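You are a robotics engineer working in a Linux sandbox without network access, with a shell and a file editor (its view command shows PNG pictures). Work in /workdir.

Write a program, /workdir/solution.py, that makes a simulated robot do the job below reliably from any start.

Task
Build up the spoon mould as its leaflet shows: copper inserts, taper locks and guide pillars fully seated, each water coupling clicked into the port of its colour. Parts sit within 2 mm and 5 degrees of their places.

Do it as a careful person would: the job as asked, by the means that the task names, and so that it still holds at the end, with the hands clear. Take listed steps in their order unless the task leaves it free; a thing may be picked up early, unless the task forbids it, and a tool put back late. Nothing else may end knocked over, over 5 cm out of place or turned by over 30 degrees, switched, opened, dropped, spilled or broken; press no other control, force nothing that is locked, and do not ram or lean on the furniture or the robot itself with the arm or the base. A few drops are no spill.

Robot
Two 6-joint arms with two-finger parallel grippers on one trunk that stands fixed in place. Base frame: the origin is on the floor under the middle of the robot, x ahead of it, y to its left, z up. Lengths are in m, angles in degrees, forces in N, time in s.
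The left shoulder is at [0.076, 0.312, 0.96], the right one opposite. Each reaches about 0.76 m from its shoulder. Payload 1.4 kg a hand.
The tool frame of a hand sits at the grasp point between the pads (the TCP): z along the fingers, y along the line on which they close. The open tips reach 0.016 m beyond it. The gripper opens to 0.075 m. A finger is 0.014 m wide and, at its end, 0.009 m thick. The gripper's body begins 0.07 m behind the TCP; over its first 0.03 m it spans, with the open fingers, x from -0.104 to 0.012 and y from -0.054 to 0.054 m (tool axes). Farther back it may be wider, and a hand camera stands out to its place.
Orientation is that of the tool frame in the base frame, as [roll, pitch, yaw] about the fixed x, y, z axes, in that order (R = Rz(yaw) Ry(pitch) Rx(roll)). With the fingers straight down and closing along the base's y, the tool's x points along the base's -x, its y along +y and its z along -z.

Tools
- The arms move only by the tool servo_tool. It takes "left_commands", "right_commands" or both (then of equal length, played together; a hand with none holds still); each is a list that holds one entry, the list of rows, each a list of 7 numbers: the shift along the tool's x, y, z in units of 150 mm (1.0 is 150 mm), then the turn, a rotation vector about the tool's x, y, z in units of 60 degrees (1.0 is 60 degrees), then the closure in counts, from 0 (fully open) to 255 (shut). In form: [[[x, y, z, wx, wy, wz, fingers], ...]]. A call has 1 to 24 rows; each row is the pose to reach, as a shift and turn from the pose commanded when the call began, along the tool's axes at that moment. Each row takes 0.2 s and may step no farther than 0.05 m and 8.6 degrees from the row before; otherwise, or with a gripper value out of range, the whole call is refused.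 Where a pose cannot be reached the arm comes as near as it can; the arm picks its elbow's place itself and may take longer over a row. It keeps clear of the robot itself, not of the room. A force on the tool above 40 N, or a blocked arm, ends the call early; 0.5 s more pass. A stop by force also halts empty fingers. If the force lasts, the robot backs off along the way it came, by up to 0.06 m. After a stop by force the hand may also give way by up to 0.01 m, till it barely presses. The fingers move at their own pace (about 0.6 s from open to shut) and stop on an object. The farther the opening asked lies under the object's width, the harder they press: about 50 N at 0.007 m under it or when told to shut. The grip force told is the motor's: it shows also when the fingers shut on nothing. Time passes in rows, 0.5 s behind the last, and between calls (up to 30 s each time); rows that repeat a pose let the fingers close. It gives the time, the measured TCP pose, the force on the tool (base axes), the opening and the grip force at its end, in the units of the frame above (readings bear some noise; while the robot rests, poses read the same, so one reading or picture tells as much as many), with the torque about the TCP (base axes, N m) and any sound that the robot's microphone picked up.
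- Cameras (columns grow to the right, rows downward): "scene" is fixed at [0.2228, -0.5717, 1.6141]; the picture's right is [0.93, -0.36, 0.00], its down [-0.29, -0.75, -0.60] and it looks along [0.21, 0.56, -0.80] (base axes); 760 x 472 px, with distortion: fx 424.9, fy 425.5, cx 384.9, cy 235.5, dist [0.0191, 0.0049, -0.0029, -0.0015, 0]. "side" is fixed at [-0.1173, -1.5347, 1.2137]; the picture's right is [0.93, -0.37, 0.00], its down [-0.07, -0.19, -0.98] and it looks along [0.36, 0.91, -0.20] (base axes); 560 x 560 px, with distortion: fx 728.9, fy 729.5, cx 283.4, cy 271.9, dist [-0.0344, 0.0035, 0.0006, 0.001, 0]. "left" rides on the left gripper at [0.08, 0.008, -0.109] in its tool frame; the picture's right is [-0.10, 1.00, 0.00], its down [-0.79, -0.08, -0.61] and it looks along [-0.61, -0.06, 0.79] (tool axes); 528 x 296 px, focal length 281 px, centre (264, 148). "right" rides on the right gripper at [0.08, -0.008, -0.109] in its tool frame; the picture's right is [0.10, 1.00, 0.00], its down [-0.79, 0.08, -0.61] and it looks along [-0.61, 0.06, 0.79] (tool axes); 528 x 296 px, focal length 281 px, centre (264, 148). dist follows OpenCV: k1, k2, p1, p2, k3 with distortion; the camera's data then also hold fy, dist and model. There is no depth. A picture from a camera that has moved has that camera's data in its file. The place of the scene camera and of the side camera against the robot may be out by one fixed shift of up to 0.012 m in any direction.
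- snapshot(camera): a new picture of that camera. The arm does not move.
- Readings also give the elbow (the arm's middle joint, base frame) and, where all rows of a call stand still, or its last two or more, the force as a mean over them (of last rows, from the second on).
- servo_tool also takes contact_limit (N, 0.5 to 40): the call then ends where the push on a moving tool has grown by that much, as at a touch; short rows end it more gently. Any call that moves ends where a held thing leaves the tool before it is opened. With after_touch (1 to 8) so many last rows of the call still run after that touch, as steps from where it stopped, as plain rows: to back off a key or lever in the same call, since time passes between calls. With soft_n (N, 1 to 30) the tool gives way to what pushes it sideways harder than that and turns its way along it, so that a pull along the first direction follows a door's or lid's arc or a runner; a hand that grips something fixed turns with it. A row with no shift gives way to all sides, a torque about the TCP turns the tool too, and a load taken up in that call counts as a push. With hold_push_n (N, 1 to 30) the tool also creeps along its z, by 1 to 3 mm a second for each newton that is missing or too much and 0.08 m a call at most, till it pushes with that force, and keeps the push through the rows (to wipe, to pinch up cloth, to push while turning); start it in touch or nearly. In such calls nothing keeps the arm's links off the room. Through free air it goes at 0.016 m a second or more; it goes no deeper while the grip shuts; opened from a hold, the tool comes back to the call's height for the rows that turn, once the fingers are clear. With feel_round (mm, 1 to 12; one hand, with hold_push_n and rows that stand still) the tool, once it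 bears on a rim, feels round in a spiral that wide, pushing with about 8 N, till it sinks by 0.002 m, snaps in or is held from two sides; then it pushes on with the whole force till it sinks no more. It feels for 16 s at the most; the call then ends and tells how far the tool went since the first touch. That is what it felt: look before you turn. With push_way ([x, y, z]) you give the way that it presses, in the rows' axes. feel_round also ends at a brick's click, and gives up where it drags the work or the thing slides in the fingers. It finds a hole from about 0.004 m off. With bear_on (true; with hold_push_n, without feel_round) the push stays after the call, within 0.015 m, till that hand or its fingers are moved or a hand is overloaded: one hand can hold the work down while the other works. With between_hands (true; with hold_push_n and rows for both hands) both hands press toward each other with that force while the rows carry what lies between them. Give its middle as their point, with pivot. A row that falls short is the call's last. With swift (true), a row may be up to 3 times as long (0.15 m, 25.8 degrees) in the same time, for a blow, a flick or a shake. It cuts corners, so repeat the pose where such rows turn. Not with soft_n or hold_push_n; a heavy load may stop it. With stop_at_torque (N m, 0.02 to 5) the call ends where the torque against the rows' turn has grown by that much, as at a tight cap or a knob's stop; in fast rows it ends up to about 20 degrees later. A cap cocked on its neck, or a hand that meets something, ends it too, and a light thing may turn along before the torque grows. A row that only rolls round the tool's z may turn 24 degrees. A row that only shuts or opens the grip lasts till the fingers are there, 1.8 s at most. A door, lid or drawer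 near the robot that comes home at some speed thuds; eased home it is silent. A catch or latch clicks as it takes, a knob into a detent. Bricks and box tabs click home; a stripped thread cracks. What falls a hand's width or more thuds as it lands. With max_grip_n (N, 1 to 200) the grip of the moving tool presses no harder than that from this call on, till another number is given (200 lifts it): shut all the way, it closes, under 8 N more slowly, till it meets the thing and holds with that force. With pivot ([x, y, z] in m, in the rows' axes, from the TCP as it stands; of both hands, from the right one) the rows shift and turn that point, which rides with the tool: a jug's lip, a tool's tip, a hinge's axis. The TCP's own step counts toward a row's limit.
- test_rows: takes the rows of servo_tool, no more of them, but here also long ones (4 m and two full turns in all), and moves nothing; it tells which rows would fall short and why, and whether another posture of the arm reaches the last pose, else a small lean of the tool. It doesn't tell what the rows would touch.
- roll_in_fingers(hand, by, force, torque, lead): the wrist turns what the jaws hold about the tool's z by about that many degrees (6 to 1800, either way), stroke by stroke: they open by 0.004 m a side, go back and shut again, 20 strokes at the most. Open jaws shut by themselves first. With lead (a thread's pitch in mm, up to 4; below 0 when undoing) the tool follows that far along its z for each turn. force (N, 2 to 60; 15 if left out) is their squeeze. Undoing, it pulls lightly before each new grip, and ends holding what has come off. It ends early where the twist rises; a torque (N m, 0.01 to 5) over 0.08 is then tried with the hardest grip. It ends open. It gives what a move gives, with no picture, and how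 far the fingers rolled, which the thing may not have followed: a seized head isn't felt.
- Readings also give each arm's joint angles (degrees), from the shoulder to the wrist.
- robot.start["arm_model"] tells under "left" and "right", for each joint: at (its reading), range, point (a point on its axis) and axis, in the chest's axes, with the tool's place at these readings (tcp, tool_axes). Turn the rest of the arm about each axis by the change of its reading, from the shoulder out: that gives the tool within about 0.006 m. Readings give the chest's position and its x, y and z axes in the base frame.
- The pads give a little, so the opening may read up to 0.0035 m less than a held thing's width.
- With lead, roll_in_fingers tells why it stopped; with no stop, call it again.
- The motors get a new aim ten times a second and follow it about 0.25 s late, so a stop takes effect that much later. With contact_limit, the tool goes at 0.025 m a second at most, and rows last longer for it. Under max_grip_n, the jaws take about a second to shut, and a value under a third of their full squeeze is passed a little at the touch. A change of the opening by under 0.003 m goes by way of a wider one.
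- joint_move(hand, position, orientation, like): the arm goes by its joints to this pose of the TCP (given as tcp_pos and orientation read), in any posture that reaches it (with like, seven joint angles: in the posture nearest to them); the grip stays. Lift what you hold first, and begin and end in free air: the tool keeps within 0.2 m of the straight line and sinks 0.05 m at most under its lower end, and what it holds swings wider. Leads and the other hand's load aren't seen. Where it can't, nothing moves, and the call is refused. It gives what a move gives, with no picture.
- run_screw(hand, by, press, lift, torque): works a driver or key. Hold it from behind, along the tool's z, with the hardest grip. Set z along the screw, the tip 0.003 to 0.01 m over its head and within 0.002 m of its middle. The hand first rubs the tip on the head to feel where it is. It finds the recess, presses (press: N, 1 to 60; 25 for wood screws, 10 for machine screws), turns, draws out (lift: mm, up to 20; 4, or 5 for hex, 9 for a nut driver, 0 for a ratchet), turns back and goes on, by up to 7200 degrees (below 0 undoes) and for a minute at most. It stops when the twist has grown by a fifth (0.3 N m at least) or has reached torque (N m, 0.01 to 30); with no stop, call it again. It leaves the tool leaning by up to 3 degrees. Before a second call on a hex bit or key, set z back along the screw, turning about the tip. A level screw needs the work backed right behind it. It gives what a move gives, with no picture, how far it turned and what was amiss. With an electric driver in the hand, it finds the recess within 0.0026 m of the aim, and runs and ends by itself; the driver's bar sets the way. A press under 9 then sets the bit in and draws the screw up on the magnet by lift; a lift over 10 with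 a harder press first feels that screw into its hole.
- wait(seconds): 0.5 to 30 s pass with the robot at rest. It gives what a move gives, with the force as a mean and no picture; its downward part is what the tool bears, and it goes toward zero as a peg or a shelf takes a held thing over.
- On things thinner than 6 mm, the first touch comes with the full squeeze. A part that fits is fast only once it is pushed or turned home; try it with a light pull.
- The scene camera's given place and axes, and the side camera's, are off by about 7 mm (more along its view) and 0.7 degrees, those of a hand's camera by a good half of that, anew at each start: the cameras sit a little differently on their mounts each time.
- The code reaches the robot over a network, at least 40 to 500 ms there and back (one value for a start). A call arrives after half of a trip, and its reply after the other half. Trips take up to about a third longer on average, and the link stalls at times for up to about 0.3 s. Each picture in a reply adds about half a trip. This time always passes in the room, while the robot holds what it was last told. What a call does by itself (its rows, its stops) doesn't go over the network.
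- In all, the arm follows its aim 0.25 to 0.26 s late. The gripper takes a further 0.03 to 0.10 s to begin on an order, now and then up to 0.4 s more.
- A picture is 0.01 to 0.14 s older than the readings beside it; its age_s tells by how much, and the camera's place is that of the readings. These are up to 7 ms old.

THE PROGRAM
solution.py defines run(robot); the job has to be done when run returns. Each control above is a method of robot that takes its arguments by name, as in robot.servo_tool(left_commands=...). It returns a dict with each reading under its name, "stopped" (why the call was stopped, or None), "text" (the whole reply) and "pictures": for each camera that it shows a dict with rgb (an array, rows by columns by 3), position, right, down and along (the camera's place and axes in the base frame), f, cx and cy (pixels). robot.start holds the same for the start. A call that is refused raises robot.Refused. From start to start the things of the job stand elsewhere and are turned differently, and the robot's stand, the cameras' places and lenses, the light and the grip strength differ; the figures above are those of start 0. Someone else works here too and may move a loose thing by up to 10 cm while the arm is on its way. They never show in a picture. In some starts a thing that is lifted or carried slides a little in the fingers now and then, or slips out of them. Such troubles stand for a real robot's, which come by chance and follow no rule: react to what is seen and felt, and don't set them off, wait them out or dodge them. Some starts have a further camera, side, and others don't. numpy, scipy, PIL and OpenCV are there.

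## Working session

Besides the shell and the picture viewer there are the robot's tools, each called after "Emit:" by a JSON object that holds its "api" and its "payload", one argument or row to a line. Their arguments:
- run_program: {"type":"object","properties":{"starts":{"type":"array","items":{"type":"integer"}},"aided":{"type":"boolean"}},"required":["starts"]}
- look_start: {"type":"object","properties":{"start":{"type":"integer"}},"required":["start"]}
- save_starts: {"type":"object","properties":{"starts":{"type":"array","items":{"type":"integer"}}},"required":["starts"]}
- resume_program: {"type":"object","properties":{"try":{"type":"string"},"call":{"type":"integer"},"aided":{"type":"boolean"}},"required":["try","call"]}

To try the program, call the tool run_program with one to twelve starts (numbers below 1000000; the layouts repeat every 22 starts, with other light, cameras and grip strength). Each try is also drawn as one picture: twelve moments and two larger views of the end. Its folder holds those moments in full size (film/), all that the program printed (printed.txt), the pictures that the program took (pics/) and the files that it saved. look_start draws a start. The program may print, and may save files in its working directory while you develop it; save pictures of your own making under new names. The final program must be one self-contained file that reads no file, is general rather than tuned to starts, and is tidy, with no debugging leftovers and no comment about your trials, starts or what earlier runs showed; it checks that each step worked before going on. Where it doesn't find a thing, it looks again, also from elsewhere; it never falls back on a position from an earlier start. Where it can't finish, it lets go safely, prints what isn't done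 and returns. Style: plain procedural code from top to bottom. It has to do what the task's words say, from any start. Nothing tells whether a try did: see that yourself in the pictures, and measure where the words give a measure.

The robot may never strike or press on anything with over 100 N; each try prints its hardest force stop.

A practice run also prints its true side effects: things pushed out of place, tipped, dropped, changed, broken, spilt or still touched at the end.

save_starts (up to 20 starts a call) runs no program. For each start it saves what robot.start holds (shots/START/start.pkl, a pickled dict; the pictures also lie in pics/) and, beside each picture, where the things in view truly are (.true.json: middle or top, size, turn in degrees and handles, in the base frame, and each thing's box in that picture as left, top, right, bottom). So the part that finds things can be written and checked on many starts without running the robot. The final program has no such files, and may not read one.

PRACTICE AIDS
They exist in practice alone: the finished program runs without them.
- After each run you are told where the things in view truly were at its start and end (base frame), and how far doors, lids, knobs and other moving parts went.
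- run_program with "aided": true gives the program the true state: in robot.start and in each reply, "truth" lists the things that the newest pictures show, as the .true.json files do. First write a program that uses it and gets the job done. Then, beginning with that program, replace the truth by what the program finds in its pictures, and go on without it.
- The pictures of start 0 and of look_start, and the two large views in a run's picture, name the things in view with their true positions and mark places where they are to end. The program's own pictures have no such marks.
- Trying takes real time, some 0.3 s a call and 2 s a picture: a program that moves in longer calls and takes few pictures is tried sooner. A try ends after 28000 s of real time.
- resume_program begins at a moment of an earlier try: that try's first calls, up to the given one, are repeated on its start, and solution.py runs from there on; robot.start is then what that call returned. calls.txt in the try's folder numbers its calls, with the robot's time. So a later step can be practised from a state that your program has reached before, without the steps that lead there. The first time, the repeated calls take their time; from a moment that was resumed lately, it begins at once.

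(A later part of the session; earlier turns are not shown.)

```bash
cd /workdir && cat src/9_look.py; cat src/9_zdev.py; cat mk.sh
```

```text
# ---------------------------------------------------------------- looking round

# Views of the first look round: target x and y (mm), distance, steepness and swing.
SURVEY = {'left': [(-20, 30, 0.40, 55, 0), (-130, 170, 0.36, 72, -25), (-60, 260, 0.34, 65, 15), (90, 220, 0.32, 58, 5),
                   (-130, -60, 0.36, 62, 0), (70, 0, 0.33, 50, -10), (0, 60, 0.24, 30, 25), (-20, 100, 0.26, 38, -45)],
          'right': [(-20, -40, 0.40, 55, 0), (-130, -230, 0.36, 72, 25), (70, -260, 0.32, 58, -5), (-130, 0, 0.36, 62, 0),
                    (70, -80, 0.33, 50, 10), (0, -60, 0.24, 30, -25), (-20, -150, 0.26, 38, 45)]}


def locate_mould():
    """The mould's pose in the base frame, or None. The arms make way for the fixed cameras if they have to."""
    pictures = S.robot.start['pictures']
    for x, y, z, heading in ((0.25, 0.42, 1.0, 0), (0.10, 0.52, 1.05, 60), (0.22, 0.22, 1.08, 0), (0.36, 0.40, 1.08, -10), (0.25, 0.42, 1.0, 0)):
        for name in ('scene', 'side', 'left', 'right'):
            pose = find_mould(make_view(pictures[name])) if name in pictures else None
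            if pose is not None:
                return pose
        for arm in S.arms:
            joint_move(arm, backward(arm.side, frame(hand_axes(heading * arm.side, 5), [x, y * arm.side, z])))
        pictures = {name: S.robot.snapshot(camera=name)['pictures'][name] for name in pictures}
    return None


def learn_from(view, doubts):
    """Place a view by the mould in it, and calibrate its arm by that."""
    arm = view.arm
    view.pose = tool_pose(arm, view.q) @ arm.mount
    cover_fingers(view, 4)
    view.placed = sight_mould(view, doubts)
    if view.placed:
        floor = np.diag(np.r_[np.radians([0.15] * 3), [0.0007] * 3] ** 2)
        scatter = np.linalg.inv(view.placed.information + np.eye(6)) + floor
        arm.sights.append(Record(q=view.q, pose=view.pose, weight=np.linalg.inv(np.linalg.cholesky(scatter))))
        calibrate(arm)


def survey(arm):
    """Look at the mould and the table from all round, and calibrate an arm by the mould."""
    views, measured = [], False
    for x, y, *how in SURVEY[arm.name]:
        M = viewpoint(arm, np.array([x * MM, y * MM, TABLE / 2]), *how)
        if M is not None:
            travel(arm, M)
            views.append(hand_view(arm, 0))
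            measured = measured or measure_mount(arm, views)
            learn_from(views[-1], (8,) if len(arm.sights) < 2 else (0, 8))
    for view in views:
        if not view.placed:
            learn_from(view, (0, 3))
    arm.table = table_colour(views)
    for view in views:
        label(view)
    return views


def cover_hand(view, arm):
    """Take another arm's hand out of a view."""
    M, finger = tool_pose(arm), FINGER_POINTS + [0, arm.width / MM / 2, 0]
    for body in (finger, finger * [1, -1, 1], BODY_POINTS[BODY_POINTS[:, 0] <= 12], BODY_POINTS[BODY_POINTS[:, 0] > 12]):
        if apply(inverse(view.pose) @ M, body * MM)[:, 2].min() > 0.02:
            cover(view, apply(M, body * MM), 2)


def loose_parts():
    return [part for part in S.parts if part.pose is not None and not part.seated and part.in_hand is None]


def lose(part):
    part.last_spot, part.pose, part.in_hand, part.seated = part.pose[:3, 3], None, None, False


def notice_gaps(view, without):
    """Count the parts as lost that this view should show and does not."""
    for part in loose_parts():
        (colour, probes), things = COLOURS[part.kind], scenery(part)
        shown = colours_at([view], apply(part.pose, np.array(probes) * MM), things)[0]
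        if part is not without and UNSEEN not in shown and colour not in shown and length((part.pose - view.pose)[:3, 3]) < 0.45:
            found = fit([view], open_outline(part.shape, part.pose, things), part.pose, part.pose, [0.3, 0.3, 1, 0.003, 0.003, 0.002])
            note('   gap?', part.kind, part.pose[:2, 3] / MM, shown, round(found.share, 2), found.count) #DEV
            if found.share < 0.35 and found.count > 30:
                lose(part)


def placed_view(arm, subject=None):
    """A hand view that is put right by the mould in it, if enough of that shows. So is the arm's pose."""
    view = hand_view(arm)
    cover_hand(view, other_arm(arm))
    free = view.free.copy()
    if arm.held is not None:
        arm.held.pose = tool_pose(arm) @ arm.held.in_hand
    for part in S.parts:
        if part.pose is not None and not part.seated and apply(inverse(view.pose) @ part.pose, part.shape.points)[:, 2].min() > 0.02:
            cover(view, apply(part.pose, part.shape.points), 3)
    view.placed = sight_mould(view, (0, 3))
    view.edges, view.sighted, view.state = edge_pixels(view, mould_outline, np.eye(4))[1], S.log[-1], pickle.dumps([(p.pose, p.seated, p.in_hand) for p in S.parts]) #DEV
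    view.free = free
    if view.placed:
        arm.fix = view.pose @ inverse(tool_pose(arm) @ arm.mount) @ arm.fix
    label(view)
    notice_gaps(view, subject)
    return view


def look_at(target, distance, steepness, swings, subject=None):
    """Views of a spot by the nearer arm, or by the one that is at work if it is not much farther."""
    arm, views = min(S.arms, key=lambda one: length(shoulder_of(one) - target) + 0.15 * parked(one)), []
    for swing in swings:
        arm.closure = 0
        M = viewpoint(arm, target, distance, steepness, swing)
        if M is not None:
            travel(arm, M)
            views.append(placed_view(arm, subject))
    return views


def lost_parts():
    return [part for part in S.parts if part.pose is None]


def take_stock(views, cells, inspected):
    """Give the lost parts their poses where the views leave no doubt. Returns a spot that needs a closer look, or None."""
    for fallen in (False, True):
        doubts = []
        for kind in ('insert', 'lock', 'red', 'blue', 'pillar'):
            lost = [part for part in lost_parts() if part.kind.replace('thick', 'pillar') == kind]
            for found in find_parts(views, kind, fallen, len(lost), cells) if lost else []:
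                spot = apply(found.pose, UP * found.shape.height / 2)
                looked = any(length(spot - other) < 0.03 for other in inspected)
                part = next((part for part in lost if part.pose is None and part.kind == found.kind), None)
                note(f'   stock {found.kind} fallen={fallen} merit {found.merit:.2f} views {found.views} colour {found.colour:.2f} at', spot / MM, f'lean {lean(found.pose):.0f} looked={looked}', [round(f.merit, 2) for f in found.fits]) #DEV
                if part is not None and (found.merit > 0.56 if looked else found.merit > SURE and found.views > 1 and not fallen):
                    part.pose, part.fallen = found.pose, lean(found.pose) > 20
                elif part is not None and not looked:
                    doubts.append((found.merit, spot, part))
        doubts = [doubt for doubt in doubts if doubt[2].pose is None and doubt[0] > (0.45 if fallen else 0.5)]
        if doubts:
            return max(doubts, key=lambda doubt: doubt[0])[1]
    return None


def search_table(views):
    """Look until no part is lost, beginning round the spot where one was last."""
    inspected, visited, spots = [], [], open_cells(0.04)
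    cells = open_cells(0.003)
    for turn_number in range(10):
        around = lost_parts()[0].last_spot
        near = cells[:, 2] == TABLE if around is None else length(cells[:, :2] - around[:2]) < 0.125 + 0.06 * turn_number
        doubt = take_stock(views, cells[near], inspected) if views else None
        if not lost_parts():
            return
        if doubt is not None:
            inspected.append(doubt)
            views = views + look_at(doubt, 0.2, 50, (-30, 30))
            continue
        seen = sum(in_sight(view, spots + UP * 0.012, scenery()) * 1.0 for view in views) + np.zeros(len(spots))
        seen += sum(3 * (length(spots - spot) < 0.08) for spot in visited) + (0 if around is None else length(spots - around) / 0.06)
        visited.append(spots[seen.argmin()])
        views = views + look_at(visited[-1], 0.34, 65, (-20, 20))




import pickle,glob,json,sys,time,os,traceback
np.set_printoptions(precision=1,suppress=True,linewidth=190,legacy='1.25')
T0=time.time()
import resource
def note(*a): print(*a) if a[0].startswith(' ') else print(*a,f'[t={S.clock:.0f} real={time.time()-T0:.0f} cpu={time.process_time():.0f} m={resource.getrusage(0).ru_maxrss//1024} v={len(S.views)}]')
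def mark(views,part,pose):
    for v in views: v.marks=edge_pixels(v,part.shape.outline,pose)[1]
def keep(view):
    S.views.append(view)
    if len(S.views)>50:
        v=S.views[-36];v.image=v.ridges=v.labels=None
        if len(S.views)==51:
            for v in S.views[:16]: v.image=v.ridges=v.labels=None
    if time.process_time()>500 or S.clock>2200: raise TimeoutError('dev limit')
def surveyed():
    dump('S0.pkl')
    if os.path.exists('/workdir/survey_only'): raise TimeoutError('survey only')
def dump(name='S.pkl'):
    vs=[Record(**{k:x for k,x in vars(v).items() if k not in('image','ridges','labels')}) for v in S.views]
    for p in S.parts: p.shape=None
    pickle.dump({**{k:x for k,x in vars(S).items() if k not in('robot','field')},'views':vs},open(name,'wb'))
    for p in S.parts: p.shape=SHAPES[p.kind]
def revive(v):
    v.image=cv2.GaussianBlur(np.sqrt(v.rgb.astype(np.float32)*255),(0,0),.6);v.ridges=edge_field(v.image,.8,1.3)
    if getattr(getattr(v,'arm',None),'table',None) is not None: label(v)
def restore(f,live=True):
    for k,x in pickle.load(open(f,'rb')).items(): setattr(S,k,x)
    for p in S.parts: p.shape=SHAPES[p.kind]
    for v in S.views if live else []: revive(v)
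KIND={'cavity insert':'insert','guide pillar':'pillar','thick guide pillar':'thick','taper lock':'lock','blue water coupling':'blue','red water coupling':'red'}
def true_mould():
    M=inverse(S.base)
    if abs(bearing(M[:3,0]))>20: return frame(rot_z(-45),[.443,-.159,.78])
    return frame(None,[round((M[0,3]-.025)/.05)*.05+.025,round(M[1,3]/.05)*.05,.78])
def true_parts(n):
    th={};B=inverse(true_mould())
    for f in glob.glob(f'/workdir/shots/{n%22}/pics/*.true.json'):
        for t in json.load(open(f))['things']:
            if t['name'] in KIND: th[tuple(t['centre'])]=t
    return [Record(kind=KIND[t['name']],shape=SHAPES[KIND[t['name']]],seated=False,in_hand=None,takes=0,last_spot=None,fallen=bool(t['tilt']),tilt=t['tilt'],pose=B@frame(rot_z(t['yaw']),np.array(t['centre'])-[0,0,t['size'][2]/2])) for k,t in sorted(th.items())]
def said(reply):
    S.clock=reply['time_s']
    extra=[l for l in reply['text'].split('\n') if l and not l.startswith(('time_s','left_','right_','chest')) and 'joints allow' not in l and 'stops so far' not in l[:20] or 'stopped in' in l]
    if extra: print('   SAID',reply['time_s'],' | '.join(extra)[:300])
_run=run;_fill=fill
def fill(place):
    if place is S.places[0]: dump('S1.pkl')
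    _fill(place)
def run(robot):
    import contextlib
    with open('log.txt','w',buffering=1) as f,contextlib.redirect_stdout(f):
        try:
            if os.path.exists('/workdir/exp.py'): S.robot=robot;exec(open('/workdir/exp.py').read(),globals())
            else: _run(robot)
        except TimeoutError as e: print(e)
        except Exception: traceback.print_exc(file=f)
        finally: note('END');dump()
    L=open('log.txt').read().split('\n');print('\n'.join([l[:150] for l in L if l.startswith('Trying')][:4]+[l[:200] for l in L[-3:]]))
#!/bin/bash
cd /workdir; cat src/[1-9]_*.py > solution.py; cp solution.py core.py; python -c "import core"
```

```bash
cd /workdir && cat src/3_see.py src/4_mould.py
```

```text
# ---------------------------------------------------------------- pictures and edge fitting

# Corners of one finger in the tool's frame with the grip shut (mm), and the edges that show against the room.
FINGER = np.array([[7, 0, 16], [7, 2.6, 16], [-7, 0, 16], [7, 7.3, -10.6], [7, 22.5, -47], [-42, 1.4, -27.3],
                   [7, 24, -72], [7, 2, -72], [-78, 2, -72]], float)
FINGER_EDGES = [(1, 3, 10, -1), (3, 4, 12, -1), (0, 2, 4, 1), (2, 5, 14, 1), (0, 1, 1, -1)]


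def make_view(picture):
    rgb = picture['rgb']
    focal = np.array([picture['f'], picture.get('fy', picture['f'])])
    centre = np.array([picture['cx'], picture['cy']]) - 0.5
    if picture.get('dist') is not None:
        K = np.array([[focal[0], 0, centre[0]], [0, focal[1], centre[1]], [0, 0, 1]])
        rgb = cv2.undistort(rgb, K, np.array(picture['dist'], float))
    axes = Rotation.from_matrix(np.array([picture['right'], picture['down'], picture['along']]).T).as_matrix()
    free = np.zeros(rgb.shape[:2], np.uint8)
    free[3:-3, 3:-3] = 1
    image = cv2.GaussianBlur(np.sqrt(rgb.astype(np.float32) * 255), (0, 0), 0.6)
    return Record(rgb=rgb, image=image, ridges=edge_field(image, 0.8, 1.3), free=free, focal=focal, centre=centre,
                  pose=frame(axes, picture['position']))


def edge_field(image, before, after):
    """Edge direction (as a doubled angle) weighted by a saturating edge strength."""
    smooth = cv2.GaussianBlur(image, (0, 0), before)
    gx, gy = cv2.Sobel(smooth, -1, 1, 0) / 8, cv2.Sobel(smooth, -1, 0, 1) / 8
    a, b = (gx * gx - gy * gy).sum(2), 2 * (gx * gy).sum(2)
    return cv2.GaussianBlur(np.dstack([a, b]) / (np.hypot(a, b) + 25)[..., None], (0, 0), after)


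def project(view, points):
    local = apply(inverse(view.pose), points)
    return local[..., :2] / np.maximum(local[..., 2:], 0.005) * view.focal + view.centre


def sample(image, pixels):
    """Values of an image at pixel places of any shape; zero outside."""
    flat = pixels.reshape(-1, 2).astype(np.float32)
    padded = np.pad(flat, ((0, 1024 - len(flat) % 1024), (0, 0))).reshape(-1, 1024, 2)
    values = cv2.remap(image, padded, None, cv2.INTER_LINEAR)
    return values.reshape(-1, *image.shape[2:])[:len(flat)].reshape(*pixels.shape[:-1], *image.shape[2:])


def cover(view, points, margin=4):
    """Take the picture of a convex body out of what a view may use."""
    hull = cv2.convexHull(np.clip(project(view, points), -4000, 4000).round().astype(np.int32))
    cv2.fillConvexPoly(view.free, hull, 0)
    cv2.polylines(view.free, [hull], True, 0, 2 * margin)


def corners(low, high):
    return np.array([[x, y, z] for x in (low[0], high[0]) for y in (low[1], high[1]) for z in (low[2], high[2])], float)


def cover_fingers(view, margin):
    half = view.width / MM / 2
    bar = corners((-10, half - 36, -100), (9, half + 24, -64)) * [1, view.arm.side, 1]
    finger = FINGER + [0, half, 0]
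    for body in (finger[[0, 1, 2, 3, 5]], finger[[0, 3, 4, 5, 6, 7, 8]]):
        for mirror in (1, -1):
            cover(view, apply(view.pose @ inverse(view.arm.mount), body * [1, mirror, 1] * MM), margin)
    for body in (bar, corners((-30, -50, -95), (8, 50, -73))):
        cover(view, apply(view.pose @ inverse(view.arm.mount), body * MM), margin)


def hand_view(arm, margin=4):
    view = make_view(S.robot.snapshot(camera=arm.name)['pictures'][arm.name])
    view.arm, view.q, view.width, view.pose = arm, arm.q, arm.width, tool_pose(arm) @ arm.mount
    if margin:
        cover_fingers(view, margin)
    keep(view) #DEV
    return view


def line(a, b, count, sign=0):
    """Edge points as rows of place (mm), direction and sign: 1 if it is brighter on the right of the way."""
    a, b = np.array(a, float), np.array(b, float)
    along = 0.06 + 0.88 * (np.arange(count) + 0.5) / count
    return np.c_[a + (b - a) * along[:, None], np.tile((b - a) / length(b - a), (count, 1)), np.full(count, sign)]


def loop(points, z, spacing, sign=0):
    pairs = zip(points, np.roll(points, -1, 0))
    return np.vstack([line([*a, z], [*b, z], max(2, round(math.dist(a, b) / spacing)), sign) for a, b in pairs])


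def oblong(low, high, z, spacing, sign=0):
    return loop(np.array([low[:2], (high[0], low[1]), high[:2], (low[0], high[1])]), z, spacing, sign)


def ring(centre, radius, count, sign=0):
    a = np.arange(count) * 2 * math.pi / count
    spokes = np.c_[np.cos(a), np.sin(a), 0 * a]
    return np.c_[centre + radius * spokes, np.cross(UP, spokes), np.full(count, sign)]


def hidden_by(boxes, points, eye):
    """Which points lie behind any of these boxes, seen from the eye."""
    way = eye - points + 1e-9
    hidden = np.zeros(points.shape[:-1], bool)
    for low, high in boxes:
        a, b = (np.array(low) - points) / way, (np.array(high) - points) / way
        hidden |= np.maximum(np.minimum(a, b).max(-1), 0) < np.minimum(np.maximum(a, b).min(-1), 1)
    return hidden


def edge_pixels(view, outline, pose):
    """A thing's edge points in space and in the picture, with their normals there and their signs."""
    edges = outline(apply(inverse(pose), view.pose[:3, 3]) / MM)
    points = apply(pose, edges[:, :3] * MM)
    pixels = project(view, points)
    way = project(view, points + 1e-4 * edges[:, 3:6] @ pose[:3, :3].T) - pixels
    way /= length(way)[:, None] + 1e-12
    return points, pixels, np.c_[-way[:, 1], way[:, 0]], edges[:, 6]


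def match_edges(view, pixels, normals, signs, reach):
    """Distance along each normal to the likeliest edge within reach, and how far to trust it."""
    steps = np.arange(-reach - 1, reach + 1.01, 0.5)
    rays = pixels[:, None] + normals[:, None] * steps[:, None]
    across = (normals[:, ::-1] * [1, -1])[:, None]
    profile = sum(sample(view.image, rays + across * k) for k in (-1, 0, 1)) / 3
    change = profile[:, 2:] - profile[:, :-2]
    size, steps = length(change), steps[2:-2]
    peak = (size[:, 1:-1] >= size[:, 2:]) & (size[:, 1:-1] > size[:, :-2])
    peak &= (change.sum(2)[:, 1:-1] * signs[:, None] >= 0) & (sample(view.free, rays[:, 2:-2]) > 0)
    merit = peak * np.sqrt(size[:, 1:-1]) * np.exp(-0.5 * (steps / reach) ** 2)
    best, each = merit.argmax(1), np.arange(len(pixels))
    before, top, after = size[each, best], size[each, best + 1], size[each, best + 2]
    distance = steps[best] + 0.25 * np.clip((before - after) / np.minimum(before - 2 * top + after, -1e-6), -1, 1)
    return distance, (merit.max(1) > 0) * np.clip((top - 2) / 6, 0, 1)


def fit(views, outline, pose, axes, spread, reaches=(5, 4, 3, 2, 2)):
    """Move a thing till its edges lie on those in the views.

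    It turns about and shifts along `axes`; spread says how far it is expected to (3 angles, 3 lengths).
    """
    prior = np.diag(1 / np.r_[np.radians(spread[:3]), spread[3:]] ** 2)
    start, total = inverse(axes) @ pose, np.zeros(6)
    for reach in reaches:
        rates, gaps, trust, worth = [], [], [], []
        for view in views:
            points, pixels, normals, signs = edge_pixels(view, outline, pose)
            gap, weight = match_edges(view, pixels, normals, signs, reach)
            local = apply(inverse(view.pose), points)
            depth = np.maximum(local[:, 2:], 0.005)
            slope = normals * view.focal / depth
            slope = np.c_[slope, -(slope * local[:, :2] / depth).sum(1)] @ view.pose[:3, :3].T @ axes[:3, :3]
            shown = sample(view.free, pixels) > 0
            rates.append(np.c_[np.cross(apply(inverse(axes), points) - total[3:], slope), slope][shown])
            gaps.append(gap[shown])
            trust.append(weight[shown])
            worth.append(weight[shown] / (1 + shown.sum() / 40))
        (rates, gaps, trust, worth), step = map(np.concatenate, (rates, gaps, trust, worth)), np.zeros(6)
        for _ in range(6):
            weight = worth / (1 + ((gaps - rates @ step) / (reach / 2.5)) ** 2) ** 2 / 0.6 ** 2
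            information = rates.T @ (rates * weight[:, None])
            step = np.linalg.solve(information + prior, rates.T @ (weight * gaps) - prior @ total)
        total = total + step
        pose = axes @ twist(total) @ start
    share = (trust * (np.abs(gaps) < 1.0)).sum() / max(len(gaps), 1)
    return Record(pose=pose, share=share, count=len(gaps), information=information, moved=total)


def edge_scores(view, outline, pose, moves):
    """For each of many rigid moves of a thing: the summed edge support, and the number of points in view."""
    points, _, normals, _ = edge_pixels(view, outline, pose)
    pixels = project(view, apply_each(moves, points))
    doubled = np.c_[normals[:, 0] ** 2 - normals[:, 1] ** 2, 2 * normals[:, 0] * normals[:, 1]]
    shown = sample(view.free, pixels)
    return ((sample(view.ridges, pixels) * doubled).sum(2) * shown).sum(1), shown.sum(1)


def move_grid(axes, *ranges):
    """Rigid moves on a grid of three turns (degrees) about and three shifts along these axes."""
    grid = np.stack(np.meshgrid(*ranges, indexing='ij'), -1).reshape(-1, 6)
    moves = np.tile(np.eye(4), (len(grid), 1, 1))
    moves[:, :3, :3] = Rotation.from_rotvec(grid[:, :3], degrees=True).as_matrix()
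    moves[:, :3, 3] = grid[:, 3:]
    return axes @ moves @ inverse(axes)


def span(limit, step):
    return np.arange(-round(limit / step), round(limit / step) + 1) * step


def search(views, outline, pose, moves, axes, spread, tries=4):
    """Fit from the best supported of the moves; return the fit that explains most edges."""
    score = sum(edge_scores(view, outline, pose, moves)[0] for view in views)
    probe = np.vstack([edge_pixels(views[0], outline, pose)[0][::9], axes[:3, 3] + 0.1 * axes[:3, 2]])
    pixels = project(views[0], apply_each(moves, probe))
    fits = []
    for _ in range(tries):
        best = score.argmax()
        fits.append(fit(views, outline, moves[best] @ pose, moves[best] @ axes, spread, (6, 4, 3, 2, 2)))
        score[np.median(length(pixels - pixels[best]), axis=1) < 4] = -1e9
    return max(fits, key=lambda found: found.share * found.count)


# ---------------------------------------------------------------- the mould and the calibration

# Solid blocks of the mould and the two racks beside it: low and high corner, mm.
PLATE = ((-90, -122, -40), (90, 122, 0))
RUNNER = ((-48.2, -12.9, 0), (48.2, 12.9, 10.9))
MANIFOLD = ((-44.4, 127.6, -40), (44.4, 168, -5.9))
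BED = ((-90, -146, -40), (90, 171, -26.2))
RACKS = [((-100, -248.6, -40), (100, -200, -13.6)), ((-3.2, 214.1, -40), (93.4, 255, -20))]
# The next work place: its rig, its leaflet and its hoses.
NEIGHBOURS = [((15, -800, -40), (130, -338, 35)), ((150, -800, -40), (360, -410, 230)), ((-195, -800, -40), (-40, -415, -24))]
TABLE_LOW, TABLE_HIGH = np.array([-235, -420]), np.array([300, 315])
SEAT_DEPTH = {'insert': 0.013, 'lock': 0.012, 'red': 0.014, 'blue': 0.014, 'pillar': 0.026, 'thick': 0.026}


def new_places():
    """Where the parts go, in the order of the leaflet; mouth is the middle of the opening (mm)."""
    rows = [('insert', (x, y, 0)) for x in (31, -31) for y in (47, -47)]
    rows += [('lock', (72, 0, 0)), ('lock', (-72, 0, 0)), ('red', (24, 147.8, -5.9)), ('blue', (-24, 147.8, -5.9))]
    rows += [('pillar', (66, 102, 0)), ('pillar', (66, -102, 0)), ('pillar', (-66, 102, 0)), ('thick', (-66, -102, 0))]
    return [Record(kind=kind, mouth=np.array(mouth, float), part=None, misses=0) for kind, mouth in rows]


def mouth_pose(place):
    """A part's pose just as it enters its place."""
    return frame(rot_z(math.copysign(90, place.mouth[1])), place.mouth * MM)


def seat_pose(place):
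    return shifted(mouth_pose(place), -UP * SEAT_DEPTH[place.kind])


def rim(edges, chamfer, eye):
    """The dark edge of a chamfered opening: the chamfer's foot where its face shows, else its top."""
    inward = np.cross(UP, edges[:, 3:6])
    shows = ((eye - edges[:, :3]) * (inward + UP)).sum(1) > 0
    edges[:, :3] -= chamfer * np.where(shows[:, None], UP, inward)
    return edges


def mould_outline(eye):
    """The edges of the mould, its racks and the parts that are home, as far as they show from the eye."""
    edges = [oblong(*PLATE, 0, 9), oblong(*RUNNER, RUNNER[1][2], 8), oblong(*MANIFOLD, MANIFOLD[1][2], 8, -1),
             oblong(*BED, BED[1][2], 12)] + [oblong(low, high, high[2], 12, -1) for low, high in RACKS]
    blocks = [RUNNER, MANIFOLD, (PLATE[0], (90, 122, -3))] + RACKS
    for place in S.places:
        x, y, _ = place.mouth
        if place.kind == 'insert':
            sides = oblong((x - 19.2, y - 31.2), (x + 19.2, y + 31.2), 0, 6.5, 1)
            sides = sides[(sides[:, :2] - [x, y]) @ [-1, 1] * np.sign(y) < 40]
            edges.append(sides if place.part else rim(sides, 1.5, eye))
        elif place.kind in ('red', 'blue'):
            edges.append(ring(place.mouth, 15.1, 18, 1))
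        elif not place.part:
            edges.append(rim(ring(place.mouth, 7.9 if place.kind == 'pillar' else 9.9, 16, 1), 1.3, eye))
        if place.part:
            R, foot = seat_pose(place)[:3, :3], seat_pose(place)[:3, 3] / MM
            own = place.part.shape.outline((eye - foot) @ R)[::2]
            own = own[own[:, 2] > SEAT_DEPTH[place.kind] / MM - 0.1]
            edges.append(np.c_[own[:, :3] @ R.T + foot, own[:, 3:6] @ R.T, own[:, 6]])
            core = [1, 1, 1] if place.kind == 'insert' else [0.7, 0.7, 1]
            blocks += [np.sort(np.multiply(box, core) @ R.T, 0) + foot for box in place.part.shape.boxes]
    edges = np.vstack(edges)
    return edges[~hidden_by([(np.add(low, 0.3), np.add(high, -0.3)) for low, high in blocks], edges[:, :3], eye)]


def find_mould(view):
    """The mould's pose in the base frame from a fixed camera's picture, or None."""
    cell, half = 0.003, 54
    x, y = np.meshgrid(np.arange(0.1, 1.0, cell), np.arange(-0.6, 0.6, cell))
    above = sample(view.image, project(view, np.dstack([x, y, np.full_like(x, PLATE_HEIGHT)])))
    field = edge_field(above, 0.3, 0.6)
    edges = mould_outline(np.array([0, 0, 1000.0]))
    edges = edges[np.abs(edges[:, 2]) < 3]
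    found = []
    for yaw in range(-90, 90, 3):
        cells = np.round(edges[:, :3] @ rot_z(yaw).T * MM / cell).astype(int) + half
        way = edges[:, 3:6] @ rot_z(yaw).T
        pattern = np.zeros((2 * half + 1, 2 * half + 1, 2), np.float32)
        pattern[cells[:, 1], cells[:, 0]] = np.c_[way[:, 1] ** 2 - way[:, 0] ** 2, -2 * way[:, 0] * way[:, 1]]
        _, score, _, (i, j) = cv2.minMaxLoc(cv2.matchTemplate(field, pattern, cv2.TM_CCORR))
        for flip in (0, 180):
            pose = frame(rot_z(yaw + flip), [x[0, i + half], y[j + half, 0], PLATE_HEIGHT])
            found.append((score / len(edges) + 0.3 * np.clip(port_contrast(view, pose), -0.3, 0.3), pose))
    pose = max(found, key=lambda pair: pair[0])[1]
    best = fit([view], mould_outline, pose, pose, [0.7, 0.7, 3, 0.01, 0.01, 0.005], (3, 2, 2, 1.5))
    S.log.append(('mould', best.share, port_contrast(view, best.pose))) #DEV
    return best.pose if best.share > 0.45 and port_contrast(view, best.pose) > 0.1 else None


def port_contrast(view, pose):
    """How much redder the red port's ring is than the blue one's."""
    colours = [sample(view.image, project(view, apply(pose, ring(place.mouth, 11, 16)[:, :3] * MM))).mean(0)
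               for place in S.places if place.kind in ('red', 'blue')]
    red, blue = [(c[0] - c[2]) / (c.mean() + 1) for c in colours]
    return red - blue


def finger_outline(eye):
    return np.vstack([line((FINGER[a] + [0, 37.5, 0]) * [1, m, 1], (FINGER[b] + [0, 37.5, 0]) * [1, m, 1], count, sign * m)
                      for m in (1, -1) for a, b, count, sign in FINGER_EDGES])


def measure_mount(arm, views):
    """Where the camera sits on the hand, from pictures of the open fingers. False if they are not found."""
    bare = [Record(**{**vars(view), 'pose': arm.mount, 'free': np.ones_like(view.free)}) for view in views]
    axes = frame(arm.mount[:3, :3])
    moves = move_grid(axes, 0, 0, 0, span(0.010, MM), span(0.010, MM), span(0.018, 3 * MM))
    found = search(bare, finger_outline, np.eye(4), moves, axes, [0.3, 0.3, 0.3, 0.005, 0.005, 0.008], 2)
    S.log.append(('mount', arm.name, found.share)) #DEV
    if found.share > 0.6:
        arm.mount = inverse(found.pose) @ arm.mount
    return found.share > 0.6


def sight_mould(view, doubts):
    """Correct a hand view's pose by the mould in it, searching ever wider (degrees). Returns the fit, or None."""
    for doubt in doubts:
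        moves = move_grid(view.pose, span(doubt, 0.5), span(doubt, 0.5), span(0.7 * doubt, 2), 0, 0, 0)
        spread = np.repeat([1, 0.005], 3) * (0.6 if doubt < 4 else 3)
        found = search([view], mould_outline, np.eye(4), moves, view.pose, spread, min(8, len(moves)))
        found = fit([view], mould_outline, found.pose, view.pose, spread) if doubt else found
        S.log.append(('sight', view.arm.name, doubt, found.share, found.count, untwist(inverse(view.pose) @ found.pose @ view.pose))) #DEV
        if found.share > 0.7 and found.count > (35 if doubt < 4 else 100):
            view.pose = inverse(found.pose) @ view.pose
            return found
    return None


def calibrate(arm):
    """Fit where an arm stands, its joint offsets and the set of its hand to its sightings of the mould."""
    usual = np.r_[0, math.radians(-0.93), np.zeros(13), -0.0018, 0, -0.0021]
    spread = np.r_[np.radians([0.5, 0.6, 1.5]), 0.012, 0.012, 0.003, [1.8] * 6, np.radians([0.2] * 3), [0.001] * 3]
    shoulder = frame(p=[0.06, 0.3 * arm.side, 0.96])

    def misfit(scaled):
        x = usual + scaled * spread
        arm.base = twist(np.r_[0, 0, x[2:6]]) @ S.base @ shoulder @ frame(turn([x[0], x[1], 0])) @ inverse(shoulder)
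        arm.offset, arm.wrist = x[6:12], twist(x[12:])
        errors = []
        for sight in arm.sights:
            gap = inverse(sight.pose) @ unfixed_pose(arm, sight.q) @ arm.mount
            error = sight.weight @ np.r_[cv2.Rodrigues(gap[:3, :3])[0].ravel(), gap[:3, 3]]
            errors.append(error / (1 + (error @ error) / 30) ** 0.25)
        return np.concatenate(errors + [scaled])

    arm.calibration = least_squares(misfit, arm.calibration, method='lm', max_nfev=200, xtol=1e-4, ftol=1e-4).x
    misfit(arm.calibration)
```

```bash
cd /workdir && cat src/5_parts.py src/6_room.py
```

```text
# ---------------------------------------------------------------- the parts

def turned_outline(profile, sign):
    """Outline of a turned part with this profile of (height, radius), mm. The outside is to the right of the way."""
    heights, radii = np.array(profile, float).T
    slopes = np.arctan2(np.diff(radii), np.diff(heights) + 1e-9)
    bulges = np.diff(np.r_[math.pi / 2, slopes, -math.pi / 2]) < -0.3
    rims = np.vstack([ring((0, 0, z), r, max(14, round(3 * r))) for z, r in zip(heights[bulges], radii[bulges])])
    depths = np.linspace(-1, 1, 49)[:, None] ** 3 * 40 + np.linspace(-1, 1, 49)[:, None] * 20

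    def outline(eye):
        edges, out = [rims], [rims[:, :3] * [1, 1, 0]]
        for (z0, r0), (z1, r1) in zip(profile, profile[1:]):
            cosine = (r0 + (r1 - r0) / max(z1 - z0, 1e-6) * (eye[2] - z0)) / max(length(eye[:2]), 1e-6)
            if z1 - z0 > 2.9 and abs(cosine) < 1:
                for way in (1, -1):
                    spoke = rot_z(bearing(eye) + way * math.degrees(math.acos(cosine)))[:, 0]
                    edges.append(line(spoke * r0 + UP * z0, spoke * r1 + UP * z1, max(3, round((z1 - z0) / 2.5)), 0))
                    out.append(np.tile(spoke, (len(edges[-1]), 1)))
        edges, out = np.vstack(edges), np.vstack(out)
        sight = (edges[:, :3] - eye) / length(edges[:, :3] - eye)[:, None]
        rays = edges[:, None, :3] + sight[:, None] * depths
        inside = length(rays[..., :2]) < np.interp(rays[..., 2], heights + 1e-6 * np.arange(len(heights)), radii, 0, 0) - 0.3
        edges[:, 3:6] *= np.sign((np.cross(sight, edges[:, 3:6]) * out).sum(1) + 1e-9)[:, None]
        edges[:, 6] = sign
        return edges[~inside.any(1)]

    return outline


def turned_shape(profile, bodies, weight, sign=0):
    """bodies are the plain cylinders that stand for it when keeping clear: bottom, top and radius."""
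    points = np.vstack([ring((0, 0, z), r, 10)[:, :3] for a, b, r in bodies for z in np.linspace(a, b, 2 + int(b - a) // 10)])
    return Record(outline=turned_outline(profile, sign), points=points * MM, weight=weight, height=profile[-1][0] * MM,
                  bodies=bodies, boxes=[((-r, -r, a), (r, r, b)) for a, b, r in bodies])


def pillar_shape(r, weight):
    profile = [(0, r - 1.5), (1.5, r), (26, r), (26, r + 3), (30, r + 3), (30, r), (68, r), (74.5, r - 1.3), (76, r - 2.8)]
    return turned_shape(profile, [(0, 26, r), (26, 30, r + 3), (30, 76, r)], weight)


def coupling_shape():
    profile = [(0, 3.6), (1.5, 4.9), (14, 4.9), (14, 8.8), (15, 9.4), (31, 9.4), (32, 8.7), (32, 4.3), (37, 4.3), (38, 3.6),
               (41, 3.6), (42, 4.3), (45.2, 4.3), (46, 3.8)]
    return turned_shape(profile, [(0, 14, 5), (14, 32, 10), (32, 46, 4.5)], 0.4)


# An insert seen from above, with its bowl towards +x (mm).
INSERT = np.array([(-31, -19), (31, -19), (31, 8.5), (20.5, 19), (-31, 19)], float)
INSERT_HEIGHT = 24
BOWL = np.array([(-27, 4.2), (-11.5, 6.8), (-5, 11), (5, 12.7), (15, 11), (22, 6.5), (25, 0)])
BOWL_EDGES = loop(np.vstack([BOWL, BOWL[-2::-1] * [1, -1]]), INSERT_HEIGHT, 4)


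def insert_outline(eye):
    ways = np.roll(INSERT, -1, 0) - INSERT
    facing = ((eye[:2] - INSERT) * ways[:, ::-1] * [1, -1]).sum(1) > 0
    edges = [BOWL_EDGES] if eye[2] > INSERT_HEIGHT + 0.3 * length(eye) else []
    for i, (a, b) in enumerate(zip(INSERT, np.roll(INSERT, -1, 0))):
        for z, seen in ((INSERT_HEIGHT, eye[2] > INSERT_HEIGHT), (0.8, eye[2] < 0)):
            if seen or facing[i]:
                edges.append(line([*a, z], [*b, z], round(math.dist(a, b) / 3.5)))
        if facing[i] != facing[i - 1]:
            edges.append(line([*a, 0], [*a, INSERT_HEIGHT], 8))
    return np.vstack(edges)


def insert_shape():
    box = ((-31, -19, 0), (31, 19, INSERT_HEIGHT))
    points = np.vstack([loop(INSERT, z, 9)[:, :3] for z in (0, 12, 24)] + [np.c_[INSERT, np.full(5, z)] for z in (0, 24)])
    return Record(outline=insert_outline, points=points * MM, weight=4.0, height=INSERT_HEIGHT * MM, boxes=[box])


SHAPES = {'insert': insert_shape(), 'red': coupling_shape(), 'blue': coupling_shape(),
          'lock': turned_shape([(0, 8.5), (1.3, 9.8), (12, 9.8), (12, 12.9), (22.5, 12.9), (22.5, 10), (33.5, 7.7), (34.5, 7)],
                               [(0, 12, 10), (12, 22, 13.5), (22, 35, 10.5)], 1.0, 1),
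          'pillar': pillar_shape(8, 1.2), 'thick': pillar_shape(10, 1.8)}


# ---------------------------------------------------------------- keeping clear

# The robot's beam and the feet of its arms, with a berth (base frame, mm).
TRUNK = [((-100, -460, 600), (195, 460, 850)), ((-30, 220, 850), (150, 380, 1040)), ((-30, -380, 850), (150, -220, 1040))]
# The leaflet's face in a frame of its own, whose z runs up the sheet from the middle of its lower edge.
LEAFLET, LEAFLET_LEAN = ((0, -210, 0), (60, 210, 297)), 27


def filled(low, high, spacing):
    """Points all over the faces of a box."""
    axes = [np.linspace(a, b, max(2, math.ceil((b - a) / spacing) + 1)) for a, b in zip(low, high)]
    points = np.stack(np.meshgrid(*axes), -1).reshape(-1, 3)
    return points[((points == low) | (points == high)).any(1)]


def finger_points():
    """Points on the wedge of one finger (mm)."""
    points = []
    for z in (16, 11, 6, 0, -6, -13, -21, -30, -42, -55, -70):
        far, thick = max(-7 - 1.1 * (16 - z), -100), np.interp(z, [-47, -11, 16], [23, 9.5, 8])
        points += [(x, y, z) for x in np.linspace(7, far, min(3 + (16 - z) // 9, 8)) for y in (0, thick)]
    return np.array(points)


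FINGER_POINTS = finger_points()
# The gripper's body, its neck, its motor, the camera's stalk and the camera.
BODY_POINTS = np.vstack([filled((-104, -55, -100), (12, 55, -65), 18), filled((-76, -32, -138), (-12, 32, -119), 22),
                         filled((-76, -95, -205), (-12, 95, -138), 28), filled((14, -10, -126), (80, 10, -114), 20),
                         filled((-20, -11, -17), (20, 11, -1), 14) @ rot_y(-38).T[[1, 0, 2]] + [80, 0, -109]])


def fingers_at(width):
    finger = FINGER_POINTS * MM + [0, width / 2, 0]
    return np.vstack([finger, finger * [1, -1, 1]])


def hand_points(width):
    return np.vstack([fingers_at(width), BODY_POINTS * MM])


def block(pose, low, high, round_=False):
    """An obstacle: a box in a frame of its own (mm), or the upright cylinder inside that box."""
    middle = apply(pose, np.add(low, high) / 2 * MM)
    return Record(inward=inverse(frame(pose[:3, :3], middle)), middle=middle, half=np.subtract(high, low) / 2 * MM, round=round_)


def arm_blocks(arm):
    """An arm as obstacles, with the berth that the robot itself insists on."""
    M, (elbow, wrist, _) = tool_pose(arm), links(arm.side, arm.q)
    along = rot_z(bearing(wrist - elbow)) @ rot_y(-math.degrees(math.asin((wrist - elbow)[2] / FOREARM)))
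    return [block(M, (-130, -100, -260), (40, 100, -45)), block(M, (-70, -70, -45), (30, 70, 40)),
            block(M, (40, -45, -150), (125, 45, -75)), block(arm.base @ frame(along, elbow), (-60, -65, -75), (310, 65, 65))]


def part_blocks(part):
    return [block(part.pose, *box, part.kind != 'insert') for box in part.shape.boxes]


def fixtures():
    things = [block(np.eye(4), *box) for box in [PLATE, RUNNER, MANIFOLD, BED] + RACKS + NEIGHBOURS]
    return things + [block(S.base, *box) for box in TRUNK] + ([] if S.leaflet is None else [block(S.leaflet, *LEAFLET)])


def bodies(*without):
    return [body for part in S.parts if part.pose is not None and all(part is not one for one in without)
            for body in part_blocks(part)]


def scenery(without=None):
    return fixtures() + bodies(without)


def obstacles(arm, without=None):
    """All that an arm has to keep clear of."""
    return scenery(without) + arm_blocks(other_arm(arm))


def hidden(things, points, eye):
    """Which points lie behind any of these things, seen from the eye."""
    middle, behind = points.mean(0), np.zeros(len(points), bool)
    size, way = length(points - middle).max(), eye - middle
    for thing in things:
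        nearest = middle + way * np.clip((thing.middle - middle) @ way / (way @ way), 0, 1)
        if length(thing.middle - nearest) < length(thing.half) + size:
            behind |= hidden_by([(MM - thing.half, thing.half - MM)], apply(thing.inward, points), apply(thing.inward, eye))
    return behind


def distances(thing, points):
    out = np.abs(apply(thing.inward, points)) - thing.half
    if thing.round:
        out = np.stack([length(out[..., :2] + thing.half[:2]) - thing.half[0], out[..., 2]], -1)
    return length(np.maximum(out, 0)) + np.minimum(out.max(-1), 0)


def clearance(points, things, enough=0.03, floor=TABLE):
    """Smallest distance from the points to the table or a thing, up to what is enough."""
    least = min(enough, points[:, 2].min() - floor)
    low, high = points.min(0), points.max(0)
    for thing in things:
        if length(np.clip(thing.middle, low, high) - thing.middle) < length(thing.half) + least:
            least = min(least, distances(thing, points).min())
    return least


def carried_points(arm):
    points = hand_points(arm.width)
    return points if arm.held is None else np.vstack([points, apply(arm.held.in_hand, arm.held.shape.points)])


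def upright_path(arm, M, rise):
    """Joint angles on the way straight up from a pose, or None."""
    heights = np.linspace(0, rise, 1 + math.ceil(rise / 0.025))[1:]
    path = [reach_near(arm, shifted(M, UP * height)) for height in heights]
    return None if any(q is None for q in path) else path


def route(arm, goal):
    """Up, across and down to the goal's joint angles, no higher than the things on the way demand."""
    here, there, points, things = tool_pose(arm), tool_pose(arm, goal), carried_points(arm), obstacles(arm, arm.held)
    ends = [clearance(apply(M, points), things) for M in (here, there)]
    best, best_room = joint_line(arm.q, goal), -1.0
    floor = TABLE + 0.062 * (length((there - here)[:2, 3]) > 0.06)
    for height in np.arange(min(here[2, 3], there[2, 3]), 0.26, 0.02):
        up, down = (upright_path(arm, M, max(0.0, height - M[2, 3])) for M in (here, there))
        if up is None or down is None:
            continue
        start, end = ([arm.q] + up)[-1], ([goal] + down)[-1]
        room = min(clearance(apply(tool_pose(arm, q), points), things, floor=floor) for q in [start] + joint_line(start, end, 2.5))
        if room > best_room:
            best, best_room = up + joint_line(start, end) + ([goal] + down)[-2::-1], room
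        if room > 0.022 or (room > 0.8 * min(ends) > 0.004 and np.abs(end - start).max() < 6):
            break
    return best


def travel(arm, M):
    """Take a hand to a pose, with the other arm out of the way unless it holds a part."""
    if other_arm(arm).held is None:
        park(other_arm(arm))
    arm.fix = frame(p=-UP * SAG * (arm.held.shape.weight if arm.held else 0))
    follow(arm, route(arm, reach(arm, M)))


def rest_joints(arm):
    return backward(arm.side, frame(hand_axes(0, 0), [0.25, 0.42 * arm.side, 1.0]))


def parked(arm):
    return np.abs(arm.q - rest_joints(arm)).max() < 6


def park(arm):
    if not parked(arm):
        follow(arm, route(arm, rest_joints(arm)))


def viewpoint(arm, target, distance, steepness, swing=0.0, heading=None):
    """A pose of the hand from which its camera sees the target just below the fingers, or None.

    It looks down by about `steepness`, along `heading` or else turned by `swing` from straight out.
    """
    heading = bearing(target - shoulder_of(arm)) + swing if heading is None else heading
    ray = np.array([0, -0.22, 1]) / math.hypot(0.22, 1)
    points, things = carried_points(arm), obstacles(arm, arm.held)
    changes = [(abs(a) / 20 + abs(b) / 10 + abs(c - 1) / 0.2, a, b, c) for a in span(60, 15) for b in span(30, 5)
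               for c in (0.85, 1, 1.15, 1.3, 1.5, 1.8)]
    for _, a, b, c in sorted(changes):
        R = hand_axes(heading + a, 65 - steepness - b) @ arm.mount[:3, :3]
        M = frame(R, target - R @ ray * distance * c) @ inverse(arm.mount)
        if true_joints(arm, M)[1].min() > 5 and steepness + b > 10 and clearance(apply(M, points), things, 0.05) > S.caution:
            return M
    return None
```

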